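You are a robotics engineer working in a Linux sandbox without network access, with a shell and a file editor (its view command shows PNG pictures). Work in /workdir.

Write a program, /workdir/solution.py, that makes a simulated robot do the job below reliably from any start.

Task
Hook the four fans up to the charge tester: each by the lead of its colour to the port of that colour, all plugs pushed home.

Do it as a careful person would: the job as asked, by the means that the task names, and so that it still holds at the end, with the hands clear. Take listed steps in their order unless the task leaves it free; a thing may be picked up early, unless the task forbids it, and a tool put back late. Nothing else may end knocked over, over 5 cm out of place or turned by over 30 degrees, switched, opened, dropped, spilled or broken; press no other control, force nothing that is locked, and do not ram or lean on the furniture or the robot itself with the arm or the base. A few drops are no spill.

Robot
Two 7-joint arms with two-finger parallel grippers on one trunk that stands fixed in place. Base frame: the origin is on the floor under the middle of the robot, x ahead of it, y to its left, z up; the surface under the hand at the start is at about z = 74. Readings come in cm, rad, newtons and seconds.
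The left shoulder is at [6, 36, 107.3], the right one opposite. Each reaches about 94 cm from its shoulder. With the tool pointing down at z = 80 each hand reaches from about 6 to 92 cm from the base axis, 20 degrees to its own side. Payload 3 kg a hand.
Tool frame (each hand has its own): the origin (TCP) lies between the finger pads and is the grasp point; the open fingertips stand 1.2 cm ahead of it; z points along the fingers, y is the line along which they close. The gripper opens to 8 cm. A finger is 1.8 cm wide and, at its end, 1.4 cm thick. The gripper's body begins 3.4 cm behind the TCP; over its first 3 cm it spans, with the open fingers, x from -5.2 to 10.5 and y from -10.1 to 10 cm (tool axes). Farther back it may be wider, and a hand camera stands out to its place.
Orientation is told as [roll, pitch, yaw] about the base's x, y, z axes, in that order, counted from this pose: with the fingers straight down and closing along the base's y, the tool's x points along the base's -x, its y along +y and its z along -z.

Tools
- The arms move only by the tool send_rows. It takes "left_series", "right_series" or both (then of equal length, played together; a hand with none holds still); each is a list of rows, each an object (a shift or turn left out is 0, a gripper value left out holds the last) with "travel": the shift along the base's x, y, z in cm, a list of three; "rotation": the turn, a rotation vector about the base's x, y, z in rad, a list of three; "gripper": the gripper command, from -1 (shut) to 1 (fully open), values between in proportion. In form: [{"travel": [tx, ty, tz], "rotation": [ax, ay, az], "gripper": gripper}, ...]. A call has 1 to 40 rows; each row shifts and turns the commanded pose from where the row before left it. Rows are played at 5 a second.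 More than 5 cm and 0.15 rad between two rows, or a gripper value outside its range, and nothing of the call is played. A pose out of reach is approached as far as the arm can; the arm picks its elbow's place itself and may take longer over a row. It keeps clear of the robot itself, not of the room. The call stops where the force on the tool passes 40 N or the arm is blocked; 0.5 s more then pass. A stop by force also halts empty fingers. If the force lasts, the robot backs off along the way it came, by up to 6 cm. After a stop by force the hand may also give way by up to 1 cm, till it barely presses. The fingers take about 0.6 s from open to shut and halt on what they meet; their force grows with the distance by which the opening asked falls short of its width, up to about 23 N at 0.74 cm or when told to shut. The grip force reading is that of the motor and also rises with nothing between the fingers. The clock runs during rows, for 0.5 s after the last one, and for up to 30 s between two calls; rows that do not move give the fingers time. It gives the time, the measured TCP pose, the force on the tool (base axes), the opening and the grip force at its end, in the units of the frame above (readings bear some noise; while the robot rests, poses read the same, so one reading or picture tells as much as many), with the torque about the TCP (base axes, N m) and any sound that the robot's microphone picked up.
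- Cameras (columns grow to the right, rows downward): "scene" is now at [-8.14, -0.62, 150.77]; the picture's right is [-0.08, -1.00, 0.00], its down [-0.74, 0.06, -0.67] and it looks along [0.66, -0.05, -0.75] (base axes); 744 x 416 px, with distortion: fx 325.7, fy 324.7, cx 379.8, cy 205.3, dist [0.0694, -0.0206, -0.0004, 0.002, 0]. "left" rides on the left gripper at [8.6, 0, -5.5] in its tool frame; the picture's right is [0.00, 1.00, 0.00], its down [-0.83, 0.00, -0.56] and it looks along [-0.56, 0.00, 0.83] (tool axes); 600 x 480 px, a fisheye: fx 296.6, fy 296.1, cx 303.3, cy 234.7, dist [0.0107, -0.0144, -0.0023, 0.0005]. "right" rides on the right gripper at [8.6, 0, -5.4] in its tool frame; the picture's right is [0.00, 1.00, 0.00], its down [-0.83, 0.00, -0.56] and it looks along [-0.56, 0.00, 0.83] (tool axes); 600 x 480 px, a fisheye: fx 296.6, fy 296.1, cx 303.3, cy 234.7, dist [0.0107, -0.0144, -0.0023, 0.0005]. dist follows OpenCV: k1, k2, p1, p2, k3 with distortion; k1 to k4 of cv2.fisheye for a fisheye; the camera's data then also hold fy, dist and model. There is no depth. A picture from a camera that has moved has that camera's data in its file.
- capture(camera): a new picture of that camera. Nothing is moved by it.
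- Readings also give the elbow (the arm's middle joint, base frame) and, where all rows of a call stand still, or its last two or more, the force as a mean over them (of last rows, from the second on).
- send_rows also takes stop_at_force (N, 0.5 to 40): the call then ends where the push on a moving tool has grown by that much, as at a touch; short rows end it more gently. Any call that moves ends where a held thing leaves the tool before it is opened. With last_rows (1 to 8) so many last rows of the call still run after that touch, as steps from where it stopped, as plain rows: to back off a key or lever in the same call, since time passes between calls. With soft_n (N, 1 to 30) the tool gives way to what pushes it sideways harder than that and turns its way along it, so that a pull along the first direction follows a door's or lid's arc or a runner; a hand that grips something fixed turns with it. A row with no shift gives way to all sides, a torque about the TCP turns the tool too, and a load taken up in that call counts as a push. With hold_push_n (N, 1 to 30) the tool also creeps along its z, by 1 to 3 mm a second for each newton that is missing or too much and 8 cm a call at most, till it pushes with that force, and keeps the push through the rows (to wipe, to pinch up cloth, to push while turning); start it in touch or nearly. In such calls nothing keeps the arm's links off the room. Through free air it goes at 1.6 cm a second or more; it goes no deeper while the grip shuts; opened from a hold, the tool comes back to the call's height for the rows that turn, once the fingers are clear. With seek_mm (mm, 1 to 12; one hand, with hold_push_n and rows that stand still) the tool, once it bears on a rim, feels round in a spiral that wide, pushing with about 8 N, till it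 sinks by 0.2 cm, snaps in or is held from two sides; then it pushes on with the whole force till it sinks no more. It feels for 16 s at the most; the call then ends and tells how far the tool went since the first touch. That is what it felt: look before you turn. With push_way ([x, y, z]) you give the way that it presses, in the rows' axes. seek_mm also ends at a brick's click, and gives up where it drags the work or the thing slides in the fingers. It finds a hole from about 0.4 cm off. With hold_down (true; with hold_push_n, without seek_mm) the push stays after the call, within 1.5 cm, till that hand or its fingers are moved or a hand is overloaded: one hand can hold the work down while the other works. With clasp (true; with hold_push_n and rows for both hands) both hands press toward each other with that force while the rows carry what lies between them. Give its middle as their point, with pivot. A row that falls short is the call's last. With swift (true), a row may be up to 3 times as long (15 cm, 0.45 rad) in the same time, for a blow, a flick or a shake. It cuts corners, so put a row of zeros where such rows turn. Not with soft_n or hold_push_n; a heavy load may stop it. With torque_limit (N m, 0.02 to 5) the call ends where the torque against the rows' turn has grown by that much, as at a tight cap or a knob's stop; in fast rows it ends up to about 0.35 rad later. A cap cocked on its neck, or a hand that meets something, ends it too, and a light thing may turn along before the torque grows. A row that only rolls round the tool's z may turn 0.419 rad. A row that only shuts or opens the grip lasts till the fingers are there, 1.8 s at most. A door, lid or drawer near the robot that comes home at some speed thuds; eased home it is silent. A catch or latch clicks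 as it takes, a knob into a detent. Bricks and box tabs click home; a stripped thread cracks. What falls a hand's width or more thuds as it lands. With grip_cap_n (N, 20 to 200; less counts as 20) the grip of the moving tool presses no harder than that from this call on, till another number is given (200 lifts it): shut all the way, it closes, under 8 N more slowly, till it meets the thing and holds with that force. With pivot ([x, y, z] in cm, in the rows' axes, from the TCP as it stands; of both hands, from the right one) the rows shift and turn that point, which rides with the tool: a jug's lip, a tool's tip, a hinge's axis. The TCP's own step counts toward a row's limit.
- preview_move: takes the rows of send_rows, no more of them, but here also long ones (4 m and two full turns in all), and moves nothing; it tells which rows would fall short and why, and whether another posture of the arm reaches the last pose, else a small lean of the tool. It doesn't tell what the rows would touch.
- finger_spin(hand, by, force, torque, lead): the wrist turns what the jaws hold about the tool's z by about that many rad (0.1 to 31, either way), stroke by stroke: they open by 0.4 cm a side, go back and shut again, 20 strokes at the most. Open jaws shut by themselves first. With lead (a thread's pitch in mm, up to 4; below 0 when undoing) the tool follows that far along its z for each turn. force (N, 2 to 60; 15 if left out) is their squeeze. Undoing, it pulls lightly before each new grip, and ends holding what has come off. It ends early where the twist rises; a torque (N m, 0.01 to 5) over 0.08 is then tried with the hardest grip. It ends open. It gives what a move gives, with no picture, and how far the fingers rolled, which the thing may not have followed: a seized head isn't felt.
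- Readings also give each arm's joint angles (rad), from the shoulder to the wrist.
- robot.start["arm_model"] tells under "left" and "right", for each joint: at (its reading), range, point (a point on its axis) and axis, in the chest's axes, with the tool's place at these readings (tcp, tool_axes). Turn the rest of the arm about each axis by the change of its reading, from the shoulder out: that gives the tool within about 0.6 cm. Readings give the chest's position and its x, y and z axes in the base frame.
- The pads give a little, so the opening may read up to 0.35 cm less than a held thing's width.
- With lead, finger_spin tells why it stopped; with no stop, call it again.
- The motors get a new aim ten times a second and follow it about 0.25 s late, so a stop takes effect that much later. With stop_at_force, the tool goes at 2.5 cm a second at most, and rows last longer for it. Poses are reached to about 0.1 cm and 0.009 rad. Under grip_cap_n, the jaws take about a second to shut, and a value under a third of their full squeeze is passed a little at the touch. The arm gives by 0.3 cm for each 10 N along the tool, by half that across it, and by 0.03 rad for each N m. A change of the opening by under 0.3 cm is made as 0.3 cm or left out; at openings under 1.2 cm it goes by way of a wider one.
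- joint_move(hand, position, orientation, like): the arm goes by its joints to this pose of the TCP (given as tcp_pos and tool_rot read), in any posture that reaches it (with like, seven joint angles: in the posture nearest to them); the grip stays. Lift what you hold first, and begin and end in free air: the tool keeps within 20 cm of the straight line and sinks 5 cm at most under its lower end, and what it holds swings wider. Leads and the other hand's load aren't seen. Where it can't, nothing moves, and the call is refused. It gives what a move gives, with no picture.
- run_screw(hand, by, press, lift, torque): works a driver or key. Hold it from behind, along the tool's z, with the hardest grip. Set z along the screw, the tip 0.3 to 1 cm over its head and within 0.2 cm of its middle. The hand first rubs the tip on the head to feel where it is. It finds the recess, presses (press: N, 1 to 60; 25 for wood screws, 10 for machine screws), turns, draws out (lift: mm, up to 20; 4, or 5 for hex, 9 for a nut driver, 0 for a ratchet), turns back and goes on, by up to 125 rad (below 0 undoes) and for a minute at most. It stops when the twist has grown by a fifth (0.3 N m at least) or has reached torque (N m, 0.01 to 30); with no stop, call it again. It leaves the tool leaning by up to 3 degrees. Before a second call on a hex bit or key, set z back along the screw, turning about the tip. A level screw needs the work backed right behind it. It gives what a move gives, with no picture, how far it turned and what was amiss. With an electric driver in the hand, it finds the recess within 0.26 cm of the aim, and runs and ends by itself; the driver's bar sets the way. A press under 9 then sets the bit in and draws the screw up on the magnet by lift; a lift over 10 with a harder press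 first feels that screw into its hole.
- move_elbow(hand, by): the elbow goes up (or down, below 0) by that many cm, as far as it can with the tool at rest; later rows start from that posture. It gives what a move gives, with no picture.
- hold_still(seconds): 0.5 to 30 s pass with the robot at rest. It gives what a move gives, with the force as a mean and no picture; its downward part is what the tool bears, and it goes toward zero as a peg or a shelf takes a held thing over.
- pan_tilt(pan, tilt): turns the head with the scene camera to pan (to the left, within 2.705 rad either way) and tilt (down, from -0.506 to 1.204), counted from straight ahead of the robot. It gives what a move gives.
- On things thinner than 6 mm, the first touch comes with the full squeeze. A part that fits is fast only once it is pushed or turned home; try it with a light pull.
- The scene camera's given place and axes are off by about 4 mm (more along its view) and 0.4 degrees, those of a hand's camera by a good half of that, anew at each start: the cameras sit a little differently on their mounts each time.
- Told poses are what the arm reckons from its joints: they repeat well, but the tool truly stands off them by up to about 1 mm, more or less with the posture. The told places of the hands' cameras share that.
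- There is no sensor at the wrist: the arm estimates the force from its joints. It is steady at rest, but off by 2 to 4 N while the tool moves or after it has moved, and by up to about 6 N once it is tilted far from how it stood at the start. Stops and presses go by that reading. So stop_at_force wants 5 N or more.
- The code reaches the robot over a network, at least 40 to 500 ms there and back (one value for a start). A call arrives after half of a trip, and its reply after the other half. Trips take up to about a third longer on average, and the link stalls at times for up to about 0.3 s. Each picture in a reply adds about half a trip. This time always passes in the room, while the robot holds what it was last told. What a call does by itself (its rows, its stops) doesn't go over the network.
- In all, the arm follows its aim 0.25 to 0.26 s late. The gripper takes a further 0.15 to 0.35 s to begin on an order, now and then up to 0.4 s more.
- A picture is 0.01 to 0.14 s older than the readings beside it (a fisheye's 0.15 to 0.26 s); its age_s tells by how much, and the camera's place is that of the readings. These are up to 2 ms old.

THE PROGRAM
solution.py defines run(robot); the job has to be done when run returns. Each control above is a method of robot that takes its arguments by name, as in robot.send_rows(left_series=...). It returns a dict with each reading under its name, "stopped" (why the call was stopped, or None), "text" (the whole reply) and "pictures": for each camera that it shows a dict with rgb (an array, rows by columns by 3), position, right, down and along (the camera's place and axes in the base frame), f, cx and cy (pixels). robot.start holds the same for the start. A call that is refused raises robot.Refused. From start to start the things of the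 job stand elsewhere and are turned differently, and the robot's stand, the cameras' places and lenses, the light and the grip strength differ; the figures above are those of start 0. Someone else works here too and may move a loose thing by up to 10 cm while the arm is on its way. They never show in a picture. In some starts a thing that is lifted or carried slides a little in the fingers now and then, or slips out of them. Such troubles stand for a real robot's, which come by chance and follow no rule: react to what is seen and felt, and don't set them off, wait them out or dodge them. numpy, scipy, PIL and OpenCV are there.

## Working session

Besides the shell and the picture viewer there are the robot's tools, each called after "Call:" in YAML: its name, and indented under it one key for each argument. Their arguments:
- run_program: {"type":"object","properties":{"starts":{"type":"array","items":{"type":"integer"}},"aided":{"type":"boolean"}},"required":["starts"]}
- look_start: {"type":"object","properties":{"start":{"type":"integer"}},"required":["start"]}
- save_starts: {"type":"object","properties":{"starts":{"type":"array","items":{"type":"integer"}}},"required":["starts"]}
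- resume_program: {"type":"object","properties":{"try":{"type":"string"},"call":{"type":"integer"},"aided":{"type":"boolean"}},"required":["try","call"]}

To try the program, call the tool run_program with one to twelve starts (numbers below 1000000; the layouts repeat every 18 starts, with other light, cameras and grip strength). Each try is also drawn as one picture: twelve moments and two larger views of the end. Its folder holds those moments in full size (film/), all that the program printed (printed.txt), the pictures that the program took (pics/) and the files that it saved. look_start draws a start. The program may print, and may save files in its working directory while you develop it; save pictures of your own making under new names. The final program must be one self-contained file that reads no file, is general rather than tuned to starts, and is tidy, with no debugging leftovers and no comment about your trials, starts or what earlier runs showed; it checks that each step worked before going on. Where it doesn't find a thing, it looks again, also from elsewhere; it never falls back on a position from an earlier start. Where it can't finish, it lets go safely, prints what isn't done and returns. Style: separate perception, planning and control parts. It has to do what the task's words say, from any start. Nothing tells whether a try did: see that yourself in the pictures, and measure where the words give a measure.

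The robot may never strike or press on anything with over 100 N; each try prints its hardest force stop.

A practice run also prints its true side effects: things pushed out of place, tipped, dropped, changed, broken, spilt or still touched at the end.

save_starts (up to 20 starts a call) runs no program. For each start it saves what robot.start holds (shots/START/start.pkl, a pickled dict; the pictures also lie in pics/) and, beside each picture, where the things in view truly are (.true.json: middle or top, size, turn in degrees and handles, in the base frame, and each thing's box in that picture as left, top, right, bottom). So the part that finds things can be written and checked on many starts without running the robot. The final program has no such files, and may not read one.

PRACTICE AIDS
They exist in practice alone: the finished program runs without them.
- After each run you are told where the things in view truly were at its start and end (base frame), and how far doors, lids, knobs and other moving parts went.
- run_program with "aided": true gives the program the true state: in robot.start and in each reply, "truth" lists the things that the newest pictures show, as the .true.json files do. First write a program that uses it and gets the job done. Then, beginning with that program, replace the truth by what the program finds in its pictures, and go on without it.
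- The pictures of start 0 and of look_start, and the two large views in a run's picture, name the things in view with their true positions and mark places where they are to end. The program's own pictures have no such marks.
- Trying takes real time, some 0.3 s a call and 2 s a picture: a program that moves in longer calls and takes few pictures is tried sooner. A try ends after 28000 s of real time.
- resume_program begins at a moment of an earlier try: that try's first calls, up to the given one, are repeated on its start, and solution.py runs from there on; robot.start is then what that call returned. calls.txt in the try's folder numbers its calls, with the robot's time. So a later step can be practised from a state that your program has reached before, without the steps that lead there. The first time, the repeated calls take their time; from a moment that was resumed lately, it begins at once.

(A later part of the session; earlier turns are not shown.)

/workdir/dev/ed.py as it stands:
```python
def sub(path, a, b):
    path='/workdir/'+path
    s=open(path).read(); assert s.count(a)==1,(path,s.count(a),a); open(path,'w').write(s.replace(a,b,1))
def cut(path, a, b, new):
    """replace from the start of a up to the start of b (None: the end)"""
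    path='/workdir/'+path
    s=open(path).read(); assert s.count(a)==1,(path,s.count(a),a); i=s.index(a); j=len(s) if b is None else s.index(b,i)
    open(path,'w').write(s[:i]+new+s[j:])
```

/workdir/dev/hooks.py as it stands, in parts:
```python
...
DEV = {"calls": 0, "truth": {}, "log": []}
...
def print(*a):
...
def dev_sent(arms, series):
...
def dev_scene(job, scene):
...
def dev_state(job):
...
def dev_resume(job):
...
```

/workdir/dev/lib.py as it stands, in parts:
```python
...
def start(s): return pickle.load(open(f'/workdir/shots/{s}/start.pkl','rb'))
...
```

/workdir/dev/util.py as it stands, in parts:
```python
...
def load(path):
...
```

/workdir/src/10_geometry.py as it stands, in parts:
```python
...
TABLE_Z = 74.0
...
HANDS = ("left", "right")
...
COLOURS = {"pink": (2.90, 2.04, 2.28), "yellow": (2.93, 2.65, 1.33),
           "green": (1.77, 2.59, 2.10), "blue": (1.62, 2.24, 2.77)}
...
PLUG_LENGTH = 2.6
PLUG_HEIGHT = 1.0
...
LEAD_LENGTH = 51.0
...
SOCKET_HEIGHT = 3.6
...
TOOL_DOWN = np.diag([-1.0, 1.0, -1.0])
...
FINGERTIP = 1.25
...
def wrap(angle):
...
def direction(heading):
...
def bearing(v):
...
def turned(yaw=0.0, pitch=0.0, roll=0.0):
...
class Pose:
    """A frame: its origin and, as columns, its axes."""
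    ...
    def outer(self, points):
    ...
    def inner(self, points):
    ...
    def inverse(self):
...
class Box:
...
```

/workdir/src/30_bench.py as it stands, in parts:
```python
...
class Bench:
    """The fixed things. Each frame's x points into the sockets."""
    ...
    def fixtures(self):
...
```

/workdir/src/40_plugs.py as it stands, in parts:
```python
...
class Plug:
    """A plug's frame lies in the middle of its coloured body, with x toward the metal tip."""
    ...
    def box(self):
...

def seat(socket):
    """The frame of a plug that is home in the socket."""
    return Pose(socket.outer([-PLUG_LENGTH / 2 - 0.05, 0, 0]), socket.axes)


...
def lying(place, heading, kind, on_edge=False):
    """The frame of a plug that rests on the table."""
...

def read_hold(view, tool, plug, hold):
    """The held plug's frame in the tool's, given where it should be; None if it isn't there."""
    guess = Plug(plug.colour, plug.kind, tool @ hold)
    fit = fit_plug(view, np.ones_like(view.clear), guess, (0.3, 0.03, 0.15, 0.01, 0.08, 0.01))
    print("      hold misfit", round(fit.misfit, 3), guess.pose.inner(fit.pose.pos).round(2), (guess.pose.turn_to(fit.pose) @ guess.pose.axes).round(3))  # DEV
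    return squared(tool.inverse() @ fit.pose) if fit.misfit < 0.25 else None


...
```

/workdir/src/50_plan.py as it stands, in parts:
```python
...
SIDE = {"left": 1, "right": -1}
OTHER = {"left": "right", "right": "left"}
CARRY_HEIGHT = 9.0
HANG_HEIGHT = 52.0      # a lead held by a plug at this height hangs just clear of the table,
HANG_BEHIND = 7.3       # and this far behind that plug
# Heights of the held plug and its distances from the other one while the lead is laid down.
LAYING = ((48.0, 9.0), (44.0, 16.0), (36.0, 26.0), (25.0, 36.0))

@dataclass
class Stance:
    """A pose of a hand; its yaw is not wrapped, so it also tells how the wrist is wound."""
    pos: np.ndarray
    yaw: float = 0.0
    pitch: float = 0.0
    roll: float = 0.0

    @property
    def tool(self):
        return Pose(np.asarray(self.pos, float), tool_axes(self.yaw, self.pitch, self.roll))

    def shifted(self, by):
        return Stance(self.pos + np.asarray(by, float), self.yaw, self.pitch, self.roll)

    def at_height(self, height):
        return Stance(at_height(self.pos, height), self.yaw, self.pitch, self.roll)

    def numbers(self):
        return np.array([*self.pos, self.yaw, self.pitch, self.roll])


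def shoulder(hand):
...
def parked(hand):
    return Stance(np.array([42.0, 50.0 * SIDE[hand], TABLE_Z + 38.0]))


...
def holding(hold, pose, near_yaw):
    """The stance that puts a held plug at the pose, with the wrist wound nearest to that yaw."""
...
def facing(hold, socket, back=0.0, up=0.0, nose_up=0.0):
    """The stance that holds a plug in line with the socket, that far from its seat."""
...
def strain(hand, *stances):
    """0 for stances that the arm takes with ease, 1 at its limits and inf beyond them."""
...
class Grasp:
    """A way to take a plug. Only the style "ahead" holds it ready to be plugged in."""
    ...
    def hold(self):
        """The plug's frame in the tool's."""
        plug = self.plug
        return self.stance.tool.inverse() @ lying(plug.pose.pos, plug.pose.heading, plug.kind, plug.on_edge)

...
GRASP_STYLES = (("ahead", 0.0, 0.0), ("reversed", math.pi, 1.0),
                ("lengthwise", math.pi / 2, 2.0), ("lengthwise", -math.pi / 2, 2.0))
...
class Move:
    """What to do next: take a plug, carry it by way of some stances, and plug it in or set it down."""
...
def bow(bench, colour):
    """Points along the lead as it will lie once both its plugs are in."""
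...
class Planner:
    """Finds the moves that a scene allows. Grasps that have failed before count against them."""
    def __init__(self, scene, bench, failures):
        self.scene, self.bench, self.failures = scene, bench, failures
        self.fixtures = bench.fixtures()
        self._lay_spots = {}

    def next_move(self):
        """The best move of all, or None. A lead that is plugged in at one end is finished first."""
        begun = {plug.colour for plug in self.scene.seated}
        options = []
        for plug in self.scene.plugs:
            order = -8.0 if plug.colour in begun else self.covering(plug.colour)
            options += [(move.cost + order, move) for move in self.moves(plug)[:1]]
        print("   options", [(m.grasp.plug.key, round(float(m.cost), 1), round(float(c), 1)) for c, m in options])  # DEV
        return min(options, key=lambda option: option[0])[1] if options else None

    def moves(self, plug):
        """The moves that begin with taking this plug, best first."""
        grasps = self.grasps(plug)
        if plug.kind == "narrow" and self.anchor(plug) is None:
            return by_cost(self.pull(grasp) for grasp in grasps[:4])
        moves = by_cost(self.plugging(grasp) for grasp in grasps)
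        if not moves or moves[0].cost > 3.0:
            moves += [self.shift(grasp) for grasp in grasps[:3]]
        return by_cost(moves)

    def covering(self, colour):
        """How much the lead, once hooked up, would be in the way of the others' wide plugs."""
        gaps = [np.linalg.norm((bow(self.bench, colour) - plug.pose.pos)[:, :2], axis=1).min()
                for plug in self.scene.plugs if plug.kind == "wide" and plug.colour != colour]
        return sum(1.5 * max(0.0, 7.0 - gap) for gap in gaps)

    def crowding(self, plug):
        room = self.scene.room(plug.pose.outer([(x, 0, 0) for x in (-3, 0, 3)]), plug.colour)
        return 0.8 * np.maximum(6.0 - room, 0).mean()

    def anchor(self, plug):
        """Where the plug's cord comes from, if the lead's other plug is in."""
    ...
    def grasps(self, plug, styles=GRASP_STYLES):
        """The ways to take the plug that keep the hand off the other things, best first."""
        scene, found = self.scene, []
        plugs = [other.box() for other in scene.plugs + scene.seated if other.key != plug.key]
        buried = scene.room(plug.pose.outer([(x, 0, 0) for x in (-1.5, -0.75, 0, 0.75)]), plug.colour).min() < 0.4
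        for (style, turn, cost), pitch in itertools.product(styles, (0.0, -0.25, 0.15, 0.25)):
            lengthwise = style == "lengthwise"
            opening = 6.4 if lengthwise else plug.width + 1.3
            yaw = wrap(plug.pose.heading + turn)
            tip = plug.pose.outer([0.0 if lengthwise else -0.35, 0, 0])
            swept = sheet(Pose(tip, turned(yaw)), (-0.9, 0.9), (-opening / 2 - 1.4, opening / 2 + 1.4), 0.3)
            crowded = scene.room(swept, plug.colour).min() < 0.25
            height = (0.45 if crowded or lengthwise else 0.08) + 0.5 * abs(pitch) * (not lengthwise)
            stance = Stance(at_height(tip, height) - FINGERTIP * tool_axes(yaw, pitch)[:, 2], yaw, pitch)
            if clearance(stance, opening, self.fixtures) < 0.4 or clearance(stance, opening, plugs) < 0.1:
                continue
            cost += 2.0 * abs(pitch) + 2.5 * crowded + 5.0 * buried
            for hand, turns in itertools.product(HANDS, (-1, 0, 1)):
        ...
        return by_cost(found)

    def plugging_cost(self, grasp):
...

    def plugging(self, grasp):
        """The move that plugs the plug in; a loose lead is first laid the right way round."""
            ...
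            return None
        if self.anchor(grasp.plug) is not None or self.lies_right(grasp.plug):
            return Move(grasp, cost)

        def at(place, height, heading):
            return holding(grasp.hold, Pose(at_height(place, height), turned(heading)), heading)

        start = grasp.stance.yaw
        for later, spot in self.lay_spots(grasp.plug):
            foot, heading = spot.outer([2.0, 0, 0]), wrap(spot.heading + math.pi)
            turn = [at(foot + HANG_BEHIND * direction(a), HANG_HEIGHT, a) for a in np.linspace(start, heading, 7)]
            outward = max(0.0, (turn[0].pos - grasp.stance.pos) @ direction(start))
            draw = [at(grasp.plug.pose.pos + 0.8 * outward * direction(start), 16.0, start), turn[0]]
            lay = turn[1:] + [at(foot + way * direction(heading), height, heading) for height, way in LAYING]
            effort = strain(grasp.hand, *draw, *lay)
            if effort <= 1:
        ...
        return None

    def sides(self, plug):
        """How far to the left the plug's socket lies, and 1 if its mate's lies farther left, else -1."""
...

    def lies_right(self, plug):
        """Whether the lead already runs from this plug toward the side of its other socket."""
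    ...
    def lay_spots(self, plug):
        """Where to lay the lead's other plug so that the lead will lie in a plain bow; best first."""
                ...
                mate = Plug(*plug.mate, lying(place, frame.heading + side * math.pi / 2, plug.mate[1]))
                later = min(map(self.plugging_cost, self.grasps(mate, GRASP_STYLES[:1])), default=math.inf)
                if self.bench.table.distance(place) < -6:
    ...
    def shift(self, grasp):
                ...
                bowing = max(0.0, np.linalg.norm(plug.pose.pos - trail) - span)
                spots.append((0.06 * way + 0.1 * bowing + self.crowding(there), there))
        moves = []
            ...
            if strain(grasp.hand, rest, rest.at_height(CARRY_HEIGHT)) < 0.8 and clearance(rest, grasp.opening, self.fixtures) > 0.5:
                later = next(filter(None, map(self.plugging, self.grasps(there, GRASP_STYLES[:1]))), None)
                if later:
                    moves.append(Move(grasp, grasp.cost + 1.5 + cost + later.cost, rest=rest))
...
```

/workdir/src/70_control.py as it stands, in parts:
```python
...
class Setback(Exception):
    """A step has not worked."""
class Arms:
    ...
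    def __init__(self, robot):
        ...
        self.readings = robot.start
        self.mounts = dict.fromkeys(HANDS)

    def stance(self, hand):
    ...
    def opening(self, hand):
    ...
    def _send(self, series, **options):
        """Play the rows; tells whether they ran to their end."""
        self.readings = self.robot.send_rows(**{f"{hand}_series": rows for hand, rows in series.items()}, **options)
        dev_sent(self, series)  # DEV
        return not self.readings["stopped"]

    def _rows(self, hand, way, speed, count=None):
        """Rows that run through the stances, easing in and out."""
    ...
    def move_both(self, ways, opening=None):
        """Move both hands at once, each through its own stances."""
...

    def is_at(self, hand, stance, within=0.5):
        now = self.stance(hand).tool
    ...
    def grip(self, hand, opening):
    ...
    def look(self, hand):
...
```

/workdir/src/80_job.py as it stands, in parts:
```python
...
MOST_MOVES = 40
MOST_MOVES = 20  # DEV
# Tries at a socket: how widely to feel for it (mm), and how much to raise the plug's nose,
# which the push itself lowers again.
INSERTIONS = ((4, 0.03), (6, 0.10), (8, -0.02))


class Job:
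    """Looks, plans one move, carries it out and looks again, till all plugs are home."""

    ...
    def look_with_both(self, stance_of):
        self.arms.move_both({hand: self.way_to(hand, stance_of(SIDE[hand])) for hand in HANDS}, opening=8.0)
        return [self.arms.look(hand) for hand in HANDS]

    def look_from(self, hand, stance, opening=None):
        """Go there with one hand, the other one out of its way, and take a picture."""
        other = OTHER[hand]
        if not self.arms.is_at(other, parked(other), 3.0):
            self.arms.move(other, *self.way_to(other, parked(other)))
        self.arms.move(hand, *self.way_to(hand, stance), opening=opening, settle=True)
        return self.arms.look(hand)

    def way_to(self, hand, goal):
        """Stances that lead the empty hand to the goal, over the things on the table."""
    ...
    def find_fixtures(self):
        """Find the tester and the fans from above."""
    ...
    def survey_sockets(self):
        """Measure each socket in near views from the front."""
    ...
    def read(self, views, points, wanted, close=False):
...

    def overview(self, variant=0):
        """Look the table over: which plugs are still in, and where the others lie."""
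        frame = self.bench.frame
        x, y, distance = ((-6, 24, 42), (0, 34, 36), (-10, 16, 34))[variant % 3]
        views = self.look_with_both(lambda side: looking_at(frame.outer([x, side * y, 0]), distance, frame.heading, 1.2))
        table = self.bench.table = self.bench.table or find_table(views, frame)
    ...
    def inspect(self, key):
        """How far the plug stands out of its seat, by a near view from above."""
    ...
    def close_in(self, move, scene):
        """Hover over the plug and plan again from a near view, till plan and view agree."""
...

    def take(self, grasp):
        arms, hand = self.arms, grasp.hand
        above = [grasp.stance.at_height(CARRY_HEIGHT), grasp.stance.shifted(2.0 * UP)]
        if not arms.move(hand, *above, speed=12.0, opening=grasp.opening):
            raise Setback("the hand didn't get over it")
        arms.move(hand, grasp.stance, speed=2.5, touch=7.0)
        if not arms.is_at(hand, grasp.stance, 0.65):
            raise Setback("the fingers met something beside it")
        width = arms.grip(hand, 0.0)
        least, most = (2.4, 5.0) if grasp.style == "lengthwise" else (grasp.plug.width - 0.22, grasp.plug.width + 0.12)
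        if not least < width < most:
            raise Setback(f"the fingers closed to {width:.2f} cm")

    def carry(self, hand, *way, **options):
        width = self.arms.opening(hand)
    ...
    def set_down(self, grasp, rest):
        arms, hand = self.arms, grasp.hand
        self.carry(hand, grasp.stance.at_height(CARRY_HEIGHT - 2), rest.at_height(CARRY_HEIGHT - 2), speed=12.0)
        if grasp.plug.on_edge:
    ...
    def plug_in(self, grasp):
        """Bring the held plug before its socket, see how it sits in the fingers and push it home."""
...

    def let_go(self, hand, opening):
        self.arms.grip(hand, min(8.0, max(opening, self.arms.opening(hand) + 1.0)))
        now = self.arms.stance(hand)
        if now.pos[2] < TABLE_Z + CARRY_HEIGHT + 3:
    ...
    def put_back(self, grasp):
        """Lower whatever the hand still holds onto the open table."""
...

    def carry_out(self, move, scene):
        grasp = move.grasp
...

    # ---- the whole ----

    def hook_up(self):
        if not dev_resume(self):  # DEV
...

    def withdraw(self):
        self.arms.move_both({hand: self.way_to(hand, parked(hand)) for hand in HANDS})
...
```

```bash
cd /workdir/dev; python3 - <<'E'
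from ed import *
# ---- perception: plugs in sockets
sub('src/40_plugs.py','''    @property
    def width(self):''','''    @property
    def in_socket(self):
        return self.pose.pos[2] > TABLE_Z + SOCKET_HEIGHT - 1

    @property
    def width(self):''')
sub('src/40_plugs.py','''@dataclass
class Scene:''','''    def keep_out(self):
        """The room that a hand coming from above must leave to the plug and its raised cord."""
        if not self.in_socket:
            return [self.box()]
        return [Box(self.pose, (-2.5, -0.9, -SOCKET_HEIGHT), (1.5, 0.9, PLUG_HEIGHT / 2)),
                Box(self.pose, (-6.5, -0.6, -SOCKET_HEIGHT), (-2.5, 0.6, 0))]


@dataclass
class Scene:''')
s=open('/workdir/src/40_plugs.py').read().replace('\n\n\n    def keep_out','\n\n    def keep_out').replace('\n\n\n\ndef read_hold','\n\n\ndef read_hold');open('/workdir/src/40_plugs.py','w').write(s)
sub('src/40_plugs.py','''def seat(socket):
    """The frame of a plug that is home in the socket."""
    return Pose(socket.outer([-PLUG_LENGTH / 2 - 0.05, 0, 0]), socket.axes)''','''def seat(socket, gap=0.0):
    """The frame of a plug that is home in the socket, or short of that by the gap."""
    return Pose(socket.outer([-PLUG_LENGTH / 2 - 0.05 - gap, 0, 0]), socket.axes)''')

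# ---- planning
P='src/50_plan.py'
sub(P,'np.array([42.0, 50.0 * SIDE[hand], TABLE_Z + 38.0])','np.array([54.0, 66.0 * SIDE[hand], TABLE_Z + 38.0])')
sub(P,'''        return self.stance.tool.inverse() @ lying(plug.pose.pos, plug.pose.heading, plug.kind, plug.on_edge)''',
'''        pose = plug.pose if plug.in_socket else lying(plug.pose.pos, plug.pose.heading, plug.kind, plug.on_edge)
        return self.stance.tool.inverse() @ pose''')
cut(P,'    def next_move(self):','    def moves(self, plug):','''    def next_move(self):
        """The best move of all, or None.

        A lead that is plugged in at one end is finished first. Then leads are brought out
        of awkward places, before the bows of others can shut them in there.
        """
        options = []
        for colour in COLOURS:
            seated = [plug for plug in self.scene.seated if plug.colour == colour]
            for move in by_cost(move for plug in self.scene.plugs if plug.colour == colour for move in self.moves(plug))[:1]:
                rank = 0 if seated else 1 if move.rest else 2
                options.append((move.cost + 12 * rank + self.covering(colour) * (rank == 2), move))
        print("   options", [(m.grasp.plug.key, round(float(m.cost), 1), round(float(c), 1)) for c, m in options])  # DEV
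        return min(options, key=lambda option: option[0])[1] if options else None

''')
cut(P,'    def covering(self, colour):','    def crowding(self, plug):','''    def under_bow(self, plug, colour):
        """How much the lead of that colour, once hooked up, would be in the way of taking the plug."""
        return max(0.0, 7.0 - np.linalg.norm((self.bows[colour] - plug.pose.pos)[:, :2], axis=1).min())

    def covering(self, colour):
        return sum(1.5 * self.under_bow(plug, colour) for plug in self.scene.plugs if plug.kind == "wide" and plug.colour != colour)

''')
sub(P,'''        self._lay_spots = {}
''','''        self.bows = {colour: bow(bench, colour) for colour in COLOURS}
        self._lay_spots = {}
''')
sub(P,'''        plugs = [other.box() for other in scene.plugs + scene.seated if other.key != plug.key]
''','''        plugs = [other.box() for other in scene.plugs if other.key != plug.key]
''')
sub(P,'self.fixtures = bench.fixtures()','self.fixtures = bench.fixtures() + [box for plug in scene.seated for box in plug.keep_out()]')
sub('src/40_plugs.py','''        """The room that a hand coming from above must leave to the plug and its raised cord."""
        if not self.in_socket:
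            return [self.box()]
        return [Box(self.pose, (-2.5, -0.9, -SOCKET_HEIGHT), (1.5, 0.9, PLUG_HEIGHT / 2)),
''','''        """The room that a hand coming from above must leave to a seated plug and its raised cord."""
        return [Box(self.pose, (-2.5, -0.9, -SOCKET_HEIGHT), (1.5, 0.9, PLUG_HEIGHT / 2)),
''')
sub(P,'(0.0, -0.25, 0.15, 0.25)','(0.0, -0.25, 0.15, 0.25, 0.45)')
sub(P,'''spots.append((0.06 * way + 0.1 * bowing + self.crowding(there), there))''',
'''shut_in = sum(self.under_bow(there, colour) for colour in COLOURS if colour != plug.colour and anchor is None)
                spots.append((0.06 * way + 0.1 * bowing + 0.1 * shut_in + self.crowding(there), there))''')
sub(P,'''        if self.anchor(grasp.plug) is not None or self.lies_right(grasp.plug):
            return Move(grasp, cost)

        def at(''','''        if self.anchor(grasp.plug) is not None or self.lies_right(grasp.plug):
            return Move(grasp, cost)
        return self.laying(grasp, cost)

    def replugging(self, plug, lay_anew):
        """The move that draws a plug out of its socket and plugs it in again."""
        stance = Stance(plug.pose.outer([GRASP_PLACE, 0, FINGERTIP + 0.08 - PLUG_HEIGHT / 2]), plug.pose.heading)
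        hand = min(HANDS, key=lambda hand: np.linalg.norm(stance.pos - shoulder(hand)))
        grasp = Grasp(hand, plug, "ahead", stance, plug.width + 1.3, 0.0)
        return self.laying(grasp, 0.0) if lay_anew else Move(grasp, 0.0)

    def laying(self, grasp, cost):
        """The move that lifts the lead by the plug till it hangs, lays it down and plugs it in."""
        def at(''')
sub(P,'''            outward = max(0.0, (turn[0].pos - grasp.stance.pos) @ direction(start))
''','''            outward = max(0.0, (turn[0].pos - grasp.stance.pos) @ direction(start)) - 5.0 * grasp.plug.in_socket
''')
sub(P,'tip = plug.pose.outer([0.0 if lengthwise else -0.35, 0, 0])','tip = plug.pose.outer([0.0 if lengthwise else GRASP_PLACE, 0, 0])')
sub(P,'''CARRY_HEIGHT = 9.0
''','''CARRY_HEIGHT = 9.0
GRASP_PLACE = -0.35     # where along a plug the fingers take it
''')

# ---- control
C='src/70_control.py'
sub(C,'''        self.mounts = dict.fromkeys(HANDS)
''','''        self.mounts = dict.fromkeys(HANDS)
''')
sub(C,'''        self.readings = self.robot.send_rows(**{f"{hand}_series": rows for hand, rows in series.items()}, **options)
''','''        try:
            self.readings = self.robot.send_rows(**{f"{hand}_series": rows for hand, rows in series.items()}, **options)
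        except self.robot.Refused as refusal:
            raise Setback(f"a move was refused ({refusal})") from refusal
''')
sub(C,'''    def is_at(self''','''    def twisted(self, hand):
        """Whether the elbow has wandered far out of the arm's upright plane."""
        return np.abs(self.readings[f"{hand}_joint angles"][0:5:2]).max() > 1.1

    def untwist(self, hand):
        """Bring the arm back to a posture like its first; the hand stays where it is."""
        try:
            self.readings = self.robot.joint_move(
                hand=hand, position=self.readings[f"{hand}_tcp_pos"], orientation=self.readings[f"{hand}_tool_rot"],
                like=self.robot.start[f"{hand}_joint angles"])
        except self.robot.Refused:
            DEV["calls"] += 1; print("untwist refused")  # DEV
            self.readings = self.robot.move_elbow(hand=hand, by=20)
        dev_sent(self, [hand])  # DEV

    def is_at(self''')

# ---- job
J='src/80_job.py'
sub(J,'''        self.arms.move_both({hand: self.way_to(hand, stance_of(SIDE[hand])) for hand in HANDS}, opening=8.0)
''','''        self.arms.move_both({hand: self.way_to(hand, stance_of(SIDE[hand])) for hand in HANDS}, opening=8.0)
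        for hand in filter(self.arms.twisted, HANDS):
            self.arms.untwist(hand)
''')
cut(J,'    def take(self, grasp):','    def carry(self','''    def take(self, grasp):
        arms, hand = self.arms, grasp.hand
        above = [grasp.stance.at_height(CARRY_HEIGHT), grasp.stance.at_height(CARRY_HEIGHT - 2)]
        if not arms.move(hand, *above, speed=10.0, opening=grasp.opening):
            raise Setback("the hand didn't get over it")
        arms.move(hand, grasp.stance, speed=2.5, touch=7.0)
        if not arms.is_at(hand, grasp.stance, 0.65):
            raise Setback("the fingers met something beside it")
        width = arms.grip(hand, 0.0)
        least, most = (2.4, 5.0) if grasp.style == "lengthwise" else (grasp.plug.width - 0.22, grasp.plug.width + 0.12)
        if not least < width < most:
            raise Setback(f"the fingers closed to {width:.2f} cm")

''')
sub(J,'grasp.stance.at_height(CARRY_HEIGHT - 2), rest.at_height(CARRY_HEIGHT - 2), speed=12.0','grasp.stance.at_height(CARRY_HEIGHT - 1), rest.at_height(CARRY_HEIGHT - 1), speed=12.0')
cut(J,'    def carry_out(self, move, scene):','    # ---- the whole ----','''    def deliver(self, move):
        """Bring the plug that has been taken to its socket, or to its new place on the table."""
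        grasp = move.grasp
        if move.rest:
            return self.set_down(grasp, move.rest)
        if grasp.plug.in_socket:
            self.home.discard(grasp.plug.key)
            self.carry(grasp.hand, grasp.stance.shifted(-4.0 * grasp.plug.pose.axes[:, 0]), speed=2.5)
        self.carry(grasp.hand, self.arms.stance(grasp.hand).at_height(CARRY_HEIGHT), speed=12.0)
        if move.draw:
            self.carry(grasp.hand, *move.draw, speed=15.0, settle=True)
            self.carry(grasp.hand, *move.lay, speed=15.0)
        self.plug_in(grasp)

    def carry_out(self, move, scene):
        taken = False
        try:
            if move.grasp.plug.in_socket:
                self.go_to(move.grasp.hand, move.grasp.stance.at_height(CARRY_HEIGHT + 1))
            else:
                move = self.close_in(move, scene)
            grasp = move.grasp; print("MOVE", grasp.plug.key, grasp.hand, grasp.style, grasp.stance.numbers().round(2), "cost", round(move.cost, 1), "lay" if move.lay else "", move.rest and move.rest.numbers().round(2))  # DEV
            self.take(move.grasp)
            taken = True
            self.deliver(move)
        except Setback as setback:
            plug = move.grasp.plug
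            print(f"The {plug.kind} {plug.colour} plug needs another go: {setback}.")
            self.failures[plug.key, move.grasp.style] += 0.3 if taken else 1.0
            if taken:
                self.put_back(move.grasp)
        self.let_go(move.grasp.hand, move.grasp.opening)

''')
sub(J,'''    def look_from(self, hand, stance, opening=None):
        """Go there with one hand, the other one out of its way, and take a picture."""
''','''    def look_from(self, hand, stance, opening=None):
        self.go_to(hand, stance, opening)
        return self.arms.look(hand)

    def go_to(self, hand, stance, opening=None):
        """Go there with one empty hand, the other one out of its way."""
''')
sub(J,'''opening=opening, settle=True)
        return self.arms.look(hand)

    def way_to''','''opening=opening, settle=True)

    def way_to''')
cut(J,'    def hook_up(self):','    def withdraw(self):','''    def find_unseated(self, keys):
        """Look at these plugs from near; gives one that sits in its socket without being home, if any."""
        for key in sorted(keys, key=lambda key: self.bench.sockets[key].pos[1]):
            gap = self.inspect(key)
            if gap == math.inf:
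                self.home.discard(key)
            elif gap > SEAT_PLAY:
                return Plug(*key, seat(self.bench.sockets[key], gap))
        return None

    def next_move(self):
        """Look and plan; gives the move and its scene, or None when all plugs are seen to be home."""
        if len(self.home) == len(self.bench.sockets):
            unseated = self.find_unseated(self.home)
            if unseated:
                return Planner(Scene(), self.bench, self.failures).replugging(unseated, False), None
            if len(self.home) == len(self.bench.sockets):
                return None
        for variant in OVERVIEWS:
            scene = self.overview(*variant)
            dev_scene(self, scene)  # DEV
            planner = Planner(scene, self.bench, self.failures)
            move = planner.next_move()
            begun = [plug for plug in scene.seated if plug.mate not in self.home]
            if move and (not begun or move.grasp.plug.mate in self.home):
                return move, scene
        move = next(filter(None, (planner.replugging(plug, True) for plug in begun)), move)
        if move is None:
            raise Setback("no loose plug can be taken")
        return move, scene

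    def hook_up(self):
        if not dev_resume(self):  # DEV
            self.find_fixtures(); self.survey_sockets()  # DEV
        #FINAL self.find_fixtures()
        #FINAL self.survey_sockets()
        for _ in range(MOST_MOVES):
            dev_state(self)  # DEV
            step = self.next_move()
            if step is None:
                return
            self.carry_out(*step)
        raise Setback("too many tries")

''')
sub(J,'''    def overview(self, variant=0):''','''    def overview(self, x, y, distance):''')
sub(J,'''        x, y, distance = ((-6, 24, 42), (0, 34, 36), (-10, 16, 34))[variant % 3]
''','')
sub(J,'''INSERTIONS = ((4, 0.03), (6, 0.10), (8, -0.02))
''','''INSERTIONS = ((4, 0.03), (6, 0.10), (8, -0.02))
# Where on the bench the hands' cameras aim for an overview, and from how far.
OVERVIEWS = ((-6, 24, 42), (0, 34, 36), (-10, 16, 34))
SEAT_PLAY = 0.25
''')
sub(J,'MOST_MOVES = 20  # DEV','MOST_MOVES = 24  # DEV')
sub(J,'''    def let_go(self, hand, opening):
        self.arms.grip(hand, min(8.0, max(opening, self.arms.opening(hand) + 1.0)))
''','''    def let_go(self, hand, opening):
        self.arms.grip(hand, opening)
''')
E
cat > t_plan.py <<'E'
from lib import *
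import time,pickle
L=pickle.load(open('layouts.pkl','rb'))
def ideal(s):
    l=L[s];so={k:np.array(v[0]) for k,v in l['sockets'].items()}
    hd=bearing(so['pink','narrow']-so['blue','narrow'])-math.pi/2
    fr=Pose(at_height(np.mean(list(so.values()),axis=0),0),turned(hd))
    Y={('pink','narrow'):31.5,('green','narrow'):19.5,('green','wide'):7.8,('blue','wide'):2.6,('pink','wide'):-2.6,('yellow','wide'):-7.8,('yellow','narrow'):-19.5,('blue','narrow'):-31.5}
    b=Bench(fr,{k:Pose(fr.outer([0,y,3.6]),fr.axes) for k,y in Y.items()},Box(fr,(-34,-60.4,-50),(50,60.4,50)))
    sc=Scene([Plug(*k,lying(np.array(p),h,k[1])) for k,p,h in l['plugs']])
    for c in COLOURS:
        a,e=[p.pose.pos for p in sc.plugs if p.colour==c];sc.cords[c]=np.linspace(a,e,200)
    return b,sc
if __name__=='__main__':
  for s in range(18):
    b,sc=ideal(s);out=[];t0=time.time();pl=Planner(sc,b,collections.Counter())
    for c in COLOURS:
        ms=by_cost(m for p in sc.plugs if p.colour==c for m in pl.moves(p))
        if not ms: out.append(c+' NONE');continue
        m=ms[0];g=m.grasp
        if m.rest or m.cost>2.5: out.append(f"{c[0]}{g.plug.kind[0]}{b.frame.inner(g.plug.pose.pos)[:2].round().astype(int)} {g.hand[0]} {g.style[:3]} {g.stance.yaw:.1f} {g.stance.pitch} c{m.cost:.1f}"+(f" ->{b.frame.inner(m.rest.pos)[:2].round().astype(int)}" if m.rest else ''))
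    print(s,round(time.time()-t0,1),'|'.join(out))
E
python3 t_plan.py
```

```text
0 1.2 pn[-16 -38] r ahe -1.9 0.0 c9.2 ->[-20 -51]|yn[-12  35] l ahe 1.8 0.15 c9.7 ->[-19  47]|gw[-28  13] r ahe 1.7 0.0 c2.7 ->[-22  28]|bw[-16 -31] r ahe -1.5 0.0 c3.7
1 0.9 gw[-30  33] r ahe 1.6 0.0 c3.8 ->[-24  34]
2 1.3 pw[-14  30] l ahe 1.6 -0.25 c3.1|yw[ -6 -17] r len -0.0 0.0 c4.9 ->[-20 -26]|bw[-10 -31] r rev 1.7 0.45 c3.7 ->[-14 -31]
3 2.8 gw[-29  27] r ahe 1.8 0.0 c4.5 ->[-22  28]
4 0.8 pw[-1 12] l len -3.3 0.45 c8.5 ->[-15  32]|yn[-3 26] l len -3.1 0.15 c12.8 ->[-11  38]|bw[ -4 -31] r len 0.3 -0.25 c7.2 ->[-14 -32]
5 0.9 pw[-4 13] l len -3.2 0.25 c5.3 ->[-16  30]|yw[ -3 -27] r len 3.1 0.15 c5.5 ->[-16 -34]
6 5.1 pn[-20 -18] r ahe -1.8 0.0 c9.7 ->[-24 -31]|yw[-14 -24] r ahe -1.6 -0.25 c3.1|gw[-18  14] l ahe 1.6 -0.25 c4.3|bw[ -9 -27] r rev 1.8 -0.25 c5.1 ->[-24 -28]
7 5.7 pink NONE|yw[ -9 -24] r len -0.2 0.0 c6.9 ->[-24 -26]|gw[-17  20] l ahe 1.6 -0.25 c3.1
8 9.4 pw[-6 34] l ahe 1.7 0.45 c3.0 ->[-14  36]|yw[ -9 -32] r len -0.1 0.0 c4.2 ->[-14 -40]|gw[-22  16] r ahe 2.1 0.0 c3.7 ->[-20  30]|bw[-24 -23] l ahe -1.7 0.0 c4.4 ->[-24 -30]
9 3.3 pw[-6 22] l len -3.1 0.15 c6.9 ->[-14  36]|yw[ -7 -26] r len 0.0 0.0 c4.3 ->[-14 -36]|gw[-23  16] r ahe 1.6 0.0 c4.7 ->[-24  26]|bw[-10 -26] r len 0.4 0.0 c4.5 ->[-14 -36]
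10 0.9 pw[-16  31] l len -3.2 0.0 c5.2 ->[-20  34]|yw[-13 -21] r len 0.0 0.0 c4.7 ->[-14 -34]
11 1.2 pw[-17  24] l ahe 1.8 0.0 c4.3|yw[ -5 -13] r len 0.2 -0.25 c5.7 ->[-20 -26]
12 1.7 pw[-4 17] l len -3.1 0.15 c7.6 ->[-14  34]|yw[ -7 -26] r ahe -1.7 -0.25 c3.1
13 0.9 yw[ -3 -28] r len 3.1 0.15 c4.6 ->[-14 -34]
14 0.8 yw[ -7 -26] r rev 1.6 -0.25 c4.5 ->[-24 -34]
15 1.9 yw[ -7 -19] r len -0.1 0.0 c6.4 ->[-20 -32]|bw[-10 -34] r ahe -1.7 0.45 c3.5 ->[-14 -38]
16 2.0 pw[-2 33] l len -3.2 0.15 c6.7 ->[-14  34]|yw[ -8 -26] r len 0.0 0.0 c4.6 ->[-14 -42]|gw[-26  13] r ahe 1.7 0.0 c3.8 ->[-22  16]
17 0.8 yw[ -4 -33] r len 3.2 0.15 c4.6 ->[-16 -38]
```

```bash
cd /workdir/dev; python3 - <<'E'
from t_plan import *
for s in (2,7,14,6,0):
    b,sc=ideal(s);pl=Planner(sc,b,collections.Counter());print(s,b.frame.pos,b.frame.heading,{k[0][0]+k[1][0]:np.round(v[0][:2]).tolist() for k,v in L[s]['sockets'].items()})
    for p in sc.plugs:
        if p.kind=='wide':
            ms=pl.moves(p);print('  ',p.key,[round(strain(h,facing(Pose(np.array([-.35,0,.83]),TOOL_DOWN),b.sockets[p.key])),2) for h in HANDS],[(m.grasp.hand,round(float(m.cost),1),bool(m.lay) and b.frame.inner(m.lay[5].pos).round()) for m in ms[:2]])
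E
```

```text
2 [ 72.939 -12.162  74.   ] -0.005453868470181922 {'yw': [73.0, -20.0], 'yn': [72.0, -31.0], 'pw': [74.0, -15.0], 'pn': [72.0, 19.0], 'bw': [74.0, -10.0], 'bn': [72.0, -43.0], 'gw': [74.0, -5.0], 'gn': [72.0, 7.0]}
   ('pink', 'wide') [inf, 0.0] [('left', 3.1, array([-18.,  35.,  53.])), ('left', 4.7, False)]
   ('green', 'wide') [np.float64(0.49), 0.0] [('left', 1.1, array([-18.,  45.,  53.])), ('left', 1.2, array([-18.,  45.,  53.]))]
   ('yellow', 'wide') [inf, 0.0] [('right', 4.9, False), ('right', 5.2, False)]
   ('blue', 'wide') [inf, 0.0] [('right', 3.7, False), ('right', 3.8, False)]
7 [ 77.447 -12.274  74.   ] -0.0026223917764431888 {'yw': [78.0, -20.0], 'yn': [77.0, -32.0], 'pw': [78.0, -15.0], 'pn': [77.0, 19.0], 'bw': [78.0, -10.0], 'bn': [77.0, -43.0], 'gw': [78.0, -5.0], 'gn': [77.0, 7.0]}
   ('pink', 'wide') [inf, 0.0] []
   ('green', 'wide') [inf, np.float64(0.45)] [('left', 3.1, array([-18.,  45.,  53.])), ('right', 5.2, False)]
   ('yellow', 'wide') [inf, 0.0] [('right', 6.9, False), ('right', 7.2, False)]
   ('blue', 'wide') [inf, np.float64(0.05)] [('right', 0.5, array([-18., -34.,  53.])), ('right', 0.6, array([-18., -35.,  53.]))]
14 [ 72.168 -12.066  74.   ] 0.003999978666871629 {'yw': [72.0, -20.0], 'yn': [72.0, -31.0], 'pw': [72.0, -15.0], 'pn': [72.0, 19.0], 'bw': [72.0, -9.0], 'bn': [72.0, -44.0], 'gw': [72.0, -4.0], 'gn': [72.0, 7.0]}
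   ('pink', 'wide') [inf, 0.0] [('left', 2.1, array([-18.,  35.,  53.]))]
   ('green', 'wide') [np.float64(0.34), 0.0] [('left', 2.3, array([-18.,  45.,  53.])), ('left', 3.4, array([-18.,  45.,  53.]))]
   ('yellow', 'wide') [inf, 0.0] [('right', 4.5, False), ('right', 5.0, False)]
   ('blue', 'wide') [np.float64(0.91), 0.0] [('right', 0.1, array([-20., -33.,  53.])), ('right', 0.4, array([-20., -33.,  53.]))]
6 [77.805 -7.206 74.   ] 0.001922194096560581 {'yw': [78.0, -15.0], 'yn': [77.0, -27.0], 'pw': [78.0, -10.0], 'pn': [77.0, 24.0], 'bw': [78.0, -4.0], 'bn': [77.0, -39.0], 'gw': [79.0, 1.0], 'gn': [77.0, 12.0]}
   ('pink', 'wide') [inf, np.float64(0.11)] []
   ('green', 'wide') [np.float64(0.84), np.float64(0.95)] [('left', 4.3, array([-18.,  45.,  53.])), ('left', 5.2, array([-18.,  45.,  53.]))]
   ('yellow', 'wide') [inf, 0.0] [('right', 3.1, array([-18., -45.,  53.])), ('right', 3.3, array([-18., -45.,  53.]))]
   ('blue', 'wide') [inf, np.float64(0.5)] [('right', 5.1, False), ('right', 5.6, False)]
0 [67.475 -7.097 74.   ] -0.002423761475052189 {'yw': [68.0, -15.0], 'yn': [67.0, -26.0], 'pw': [68.0, -10.0], 'pn': [67.0, 24.0], 'bw': [68.0, -5.0], 'bn': [67.0, -38.0], 'gw': [68.0, 1.0], 'gn': [67.0, 12.0]}
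   ('pink', 'wide') [np.float64(0.19), 0.0] [('left', 9.3, False), ('left', 9.3, False)]
   ('green', 'wide') [0.0, 0.0] [('right', 2.7, False), ('right', 3.0, False)]
   ('yellow', 'wide') [np.float64(0.83), 0.0] []
   ('blue', 'wide') [0.0, 0.0] [('right', 3.7, array([-26., -30.,  53.])), ('right', 4.0, array([-26., -30.,  53.]))]
```

```bash
cd /workdir/dev; python3 - <<'E'
from ed import *
P='src/50_plan.py'
cut(P,'    def plugging(self, grasp):','    def replugging(','''    def easiest_plugging(self, plug):
        return min(map(self.plugging_cost, self.grasps(plug, GRASP_STYLES[:1])), default=math.inf)

    def plugging(self, grasp):
        """The move that plugs the plug in, or None; a loose lead is first laid the right way round."""
        cost = self.plugging_cost(grasp)
        if self.anchor(grasp.plug) is not None or self.lies_right(grasp.plug):
            return Move(grasp, cost) if cost < math.inf else None
        return self.laying(grasp, cost) if grasp.ready else None

''')
cut(P,'    def laying(self, grasp, cost):','    def sides(','''    def laying(self, grasp, cost):
        """The move that lifts the lead by the plug till it hangs, lays it down anew and plugs it in.

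        If this hand can't reach the socket (at an infinite cost), it leaves the plug for the other one.
        """
        def at(place, height, heading):
            return holding(grasp.hold, Pose(at_height(place, height), turned(heading)), heading)

        plug, start, moves = grasp.plug, grasp.stance.yaw, []
        for later, spot in self.lay_spots(plug):
            foot, heading = spot.outer([2.0, 0, 0]), wrap(spot.heading + math.pi)
            turn = [at(foot + HANG_BEHIND * direction(a), HANG_HEIGHT, a) for a in np.linspace(start, heading, 7)]
            outward = -8.0 if plug.in_socket else 0.8 * max(0.0, (turn[0].pos - grasp.stance.pos) @ direction(start))
            draw = [at(plug.pose.pos + outward * direction(start), 16.0, start), turn[0]]
            lay = turn[1:] + [at(foot + way * direction(heading), height, heading) for height, way in LAYING]
            effort = strain(grasp.hand, *draw, *lay) + 0.5 * later
            if effort + cost < math.inf:
                return Move(grasp, cost + effort, draw, lay)
            if effort < math.inf:
                there = Plug(*plug.key, lying(foot + (LEAD_LENGTH - 2) * direction(heading), heading, plug.kind))
                onward = 1.5 + self.easiest_plugging(there) + self.crowding(there)
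                moves.append(Move(grasp, grasp.cost + effort + onward, draw, lay, at(there.pose.pos, 0.7, heading)))
        return next(iter(by_cost(moves)), None)

''')
sub(P,'later = min(map(self.plugging_cost, self.grasps(mate, GRASP_STYLES[:1])), default=math.inf)','later = self.easiest_plugging(mate)')
sub(P,'''                rank = 0 if seated else 1 if move.rest else 2
                options.append((move.cost + 12 * rank + self.covering(colour) * (rank == 2), move))''',
'''                rank = 0 if seated else 1 if move.rest and not move.lay else 2
                options.append((move.cost + 12 * rank + 3 * bool(move.lay) + self.covering(colour) * (rank == 2), move))''')
sub(P,'''                later = next(filter(None, map(self.plugging, self.grasps(there, GRASP_STYLES[:1]))), None)
''','''                later = next(filter(None, map(self.plugging, self.grasps(there, GRASP_STYLES[:1])[:4])), None)
''')
J='src/80_job.py'
sub(J,'''        if move.rest:
            return self.set_down(grasp, move.rest)
''','')
sub(J,'''            self.carry(grasp.hand, *move.lay, speed=15.0)
        self.plug_in(grasp)''','''            self.carry(grasp.hand, *move.lay, speed=15.0)
        if move.rest:
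            self.set_down(grasp, move.rest)
        else:
            self.plug_in(grasp)''')
sub(J,'grasp.stance.at_height(CARRY_HEIGHT - 1), rest.at_height(CARRY_HEIGHT - 1), speed=12.0','rest.at_height(CARRY_HEIGHT - 1), speed=12.0')
E
sed -i "s/if m.rest or m.cost>2.5: out.append(f\"/if m.cost>4.5 or (m.lay and m.rest): out.append(f\"{'LAY ' if m.lay else ''}/" t_plan.py; python3 t_plan.py; python3 build.py
```

```text
0 3.0 pn[-16 -38] r ahe -1.9 0.0 c9.2 ->[-20 -51]|yn[-12  35] l ahe 1.8 0.15 c9.7 ->[-19  47]
1 1.3 
2 1.3 LAY pw[-14  30] l ahe 1.6 0.0 c1.9 ->[-22  -9]|yw[ -6 -17] r len -0.0 0.0 c4.9 ->[-20 -26]
3 5.7 
4 0.9 pw[-1 12] l len -3.3 0.45 c8.5 ->[-15  32]|yn[-3 26] l len -3.1 0.15 c12.8 ->[-11  38]|bw[ -4 -31] r len 0.3 -0.25 c7.2 ->[-14 -32]
5 1.3 pw[-4 13] l len -3.2 0.25 c5.3 ->[-16  30]|yw[ -3 -27] r len 3.1 0.15 c5.5 ->[-16 -34]
6 4.0 LAY pw[-14  32] l ahe 1.6 0.0 c2.2 ->[-24 -10]|bw[ -9 -27] r rev 1.8 -0.25 c5.1 ->[-24 -28]
7 3.8 LAY pw[-13  29] l ahe 1.5 0.0 c1.8 ->[-24 -10]|yw[ -9 -24] r len -0.2 0.0 c7.9 ->[-26 -22]
8 8.4 
9 5.8 pw[-6 22] l len -3.1 0.15 c9.1 ->[-14  38]|bw[-10 -26] r len 0.4 0.0 c4.5 ->[-14 -36]
10 1.6 pw[-16  31] l len -3.2 0.0 c8.4 ->[-20  34]|yw[-13 -21] r len 0.0 0.0 c4.7 ->[-14 -34]
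11 2.0 yw[ -5 -13] r len 0.2 -0.25 c5.7 ->[-20 -26]
12 3.0 pw[-4 17] l len -3.1 0.15 c7.9 ->[-14  32]
13 1.3 yw[ -3 -28] r len 3.1 0.15 c4.6 ->[-14 -34]
14 1.2 LAY pw[-12  33] l ahe 1.3 0.0 c2.0 ->[-14  -5]
15 3.7 yw[ -7 -19] r len -0.1 0.0 c12.2 ->[-16 -34]
16 8.1 pw[-2 33] l len -3.2 0.15 c7.6 ->[-14  40]|yw[ -8 -26] r len 0.0 0.0 c4.6 ->[-14 -42]
17 1.2 yw[ -4 -33] r len 3.2 0.15 c4.6 ->[-16 -38]
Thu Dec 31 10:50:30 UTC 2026
1557 lines
```

Call:
run_program:
  starts: [13,7,4]
  aided: true

```text
start 13: the program ran to its end; ended at 544 s after 194 calls; force stops 0; side effects: none; picture: runs/015_start13/film.png
truly, at the start (base frame, cm): pink lead middle [45.8, -1.2, 74.2]; wide pink plug middle [44.9, 24.4, 74.5], turned 1.0 degrees; narrow pink plug middle [46.5, -26.6, 74.5], turned 179.0 degrees; green lead middle [37.3, -4.6, 74.2]; wide green plug middle [36.6, 21.0, 74.5], turned 2.0 degrees; narrow green plug middle [38.0, -30.1, 74.5], turned -178.0 degrees; yellow lead middle [60.4, -14.7, 74.2]; wide yellow plug middle [59.6, -40.3, 74.5], turned 178.0 degrees; narrow yellow plug middle [61.1, 10.8, 74.5], turned -2.0 degrees; blue lead middle [42.4, -9.7, 74.3]; wide blue plug middle [42.8, -35.2, 74.5], turned 180.0 degrees; narrow blue plug middle [46.7, 14.9, 74.7], turned -22.0 degrees
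truly, at the end (base frame, cm): pink lead middle [50.9, 2.2, 75.3]; wide pink plug middle [60.9, -14.6, 77.6], turned -90.0 degrees; narrow pink plug middle [60.8, 19.5, 77.6], turned -89.0 degrees; green lead middle [47.9, 1.3, 75.4]; wide green plug middle [60.9, -4.2, 77.6], turned -90.0 degrees; narrow green plug middle [60.8, 7.5, 77.6], turned -90.0 degrees; yellow lead middle [48.2, -26.6, 75.4]; wide yellow plug middle [60.9, -19.8, 77.6], turned -90.0 degrees; narrow yellow plug middle [60.8, -31.5, 77.6], turned -90.0 degrees; blue lead middle [50.6, -26.4, 75.5]; wide blue plug middle [60.9, -9.4, 77.6], turned -90.0 degrees; narrow blue plug middle [60.8, -43.5, 77.6], turned -91.0 degrees
[194] All four fans are hooked up.

start 7: the program ran to its end; ended at 546 s after 222 calls; force stops 0; side effects: none; picture: runs/015_start7/film.png
truly, at the start (base frame, cm): pink lead middle [66.5, -8.2, 74.3]; wide pink plug middle [64.4, 17.0, 74.5], turned -3.0 degrees; narrow pink plug middle [75.5, -31.2, 74.5], turned -148.0 degrees; green lead middle [62.3, -17.2, 74.2]; wide green plug middle [60.3, 8.2, 74.5], turned 3.0 degrees; narrow green plug middle [60.6, -42.2, 74.5], turned 163.0 degrees; yellow lead middle [73.8, -11.0, 74.2]; wide yellow plug middle [68.3, -36.0, 74.5], turned 168.0 degrees; narrow yellow plug middle [79.6, 13.9, 74.5], turned -18.0 degrees; blue lead middle [61.0, -25.3, 74.3]; wide blue plug middle [66.5, -50.3, 74.5], turned -172.0 degrees; narrow blue plug middle [57.2, -0.2, 74.5], turned 6.0 degrees
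truly, at the end (base frame, cm): pink lead middle [65.6, 2.2, 75.8]; wide pink plug middle [75.9, -14.6, 77.6], turned -91.0 degrees; narrow pink plug middle [75.8, 19.5, 77.6], turned -90.0 degrees; green lead middle [63.0, 2.7, 75.3]; wide green plug middle [75.9, -4.2, 77.6], turned -90.0 degrees; narrow green plug middle [75.8, 7.5, 77.6], turned -91.0 degrees; yellow lead middle [63.2, -25.9, 75.4]; wide yellow plug middle [75.9, -19.8, 77.5], turned -90.0 degrees; narrow yellow plug middle [75.8, -31.5, 77.6], turned -90.0 degrees; blue lead middle [65.7, -26.4, 75.4]; wide blue plug middle [75.9, -9.4, 77.6], turned -89.0 degrees; narrow blue plug middle [75.8, -43.5, 77.6], turned -90.0 degrees
[118] The wide green plug needs another go: the hand was held up on its way.
[222] All four fans are hooked up.

start 4: the program ran to its end; ended at 415 s after 180 calls; force stops 1, the hardest at 59 N; side effects: none; picture: runs/015_start4/film.png
truly, at the start (base frame, cm): pink lead middle [57.8, -14.4, 74.3]; wide pink plug middle [60.9, 11.0, 74.5], turned -7.0 degrees; narrow pink plug middle [54.7, -39.7, 74.5], turned 174.0 degrees; green lead middle [42.8, 7.4, 74.2]; wide green plug middle [40.0, 32.8, 74.5], turned 6.0 degrees; narrow green plug middle [45.6, -18.0, 74.5], turned -174.0 degrees; yellow lead middle [60.4, -0.5, 74.2]; wide yellow plug middle [62.6, -25.9, 74.5], turned -176.0 degrees; narrow yellow plug middle [59.1, 24.9, 74.5], turned 0.0 degrees; blue lead middle [52.6, -7.8, 74.3]; wide blue plug middle [58.4, -32.5, 74.6], turned -162.0 degrees; narrow blue plug middle [49.6, 17.5, 74.5], turned 13.0 degrees
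truly, at the end (base frame, cm): pink lead middle [50.9, 12.4, 75.4]; wide pink plug middle [60.9, -4.6, 77.6], turned -90.0 degrees; narrow pink plug middle [60.8, 29.5, 77.6], turned -90.0 degrees; green lead middle [47.8, 11.4, 75.5]; wide green plug middle [60.9, 5.8, 77.6], turned -90.0 degrees; narrow green plug middle [60.8, 17.5, 77.6], turned -90.0 degrees; yellow lead middle [60.5, 0.8, 74.3]; wide yellow plug middle [62.4, -24.5, 74.5], turned -175.0 degrees; narrow yellow plug middle [62.2, 26.0, 74.5], turned -12.0 degrees; blue lead middle [50.7, -16.4, 75.4]; wide blue plug middle [60.9, 0.6, 77.6], turned -90.0 degrees; narrow blue plug middle [60.8, -33.5, 77.6], turned -90.0 degrees
[61] The narrow yellow plug needs another go: the fingers closed to 0.00 cm.
[179] Stopping: no loose plug can be taken.
[180] Not done; plugs not home: wide yellow, narrow yellow.
```

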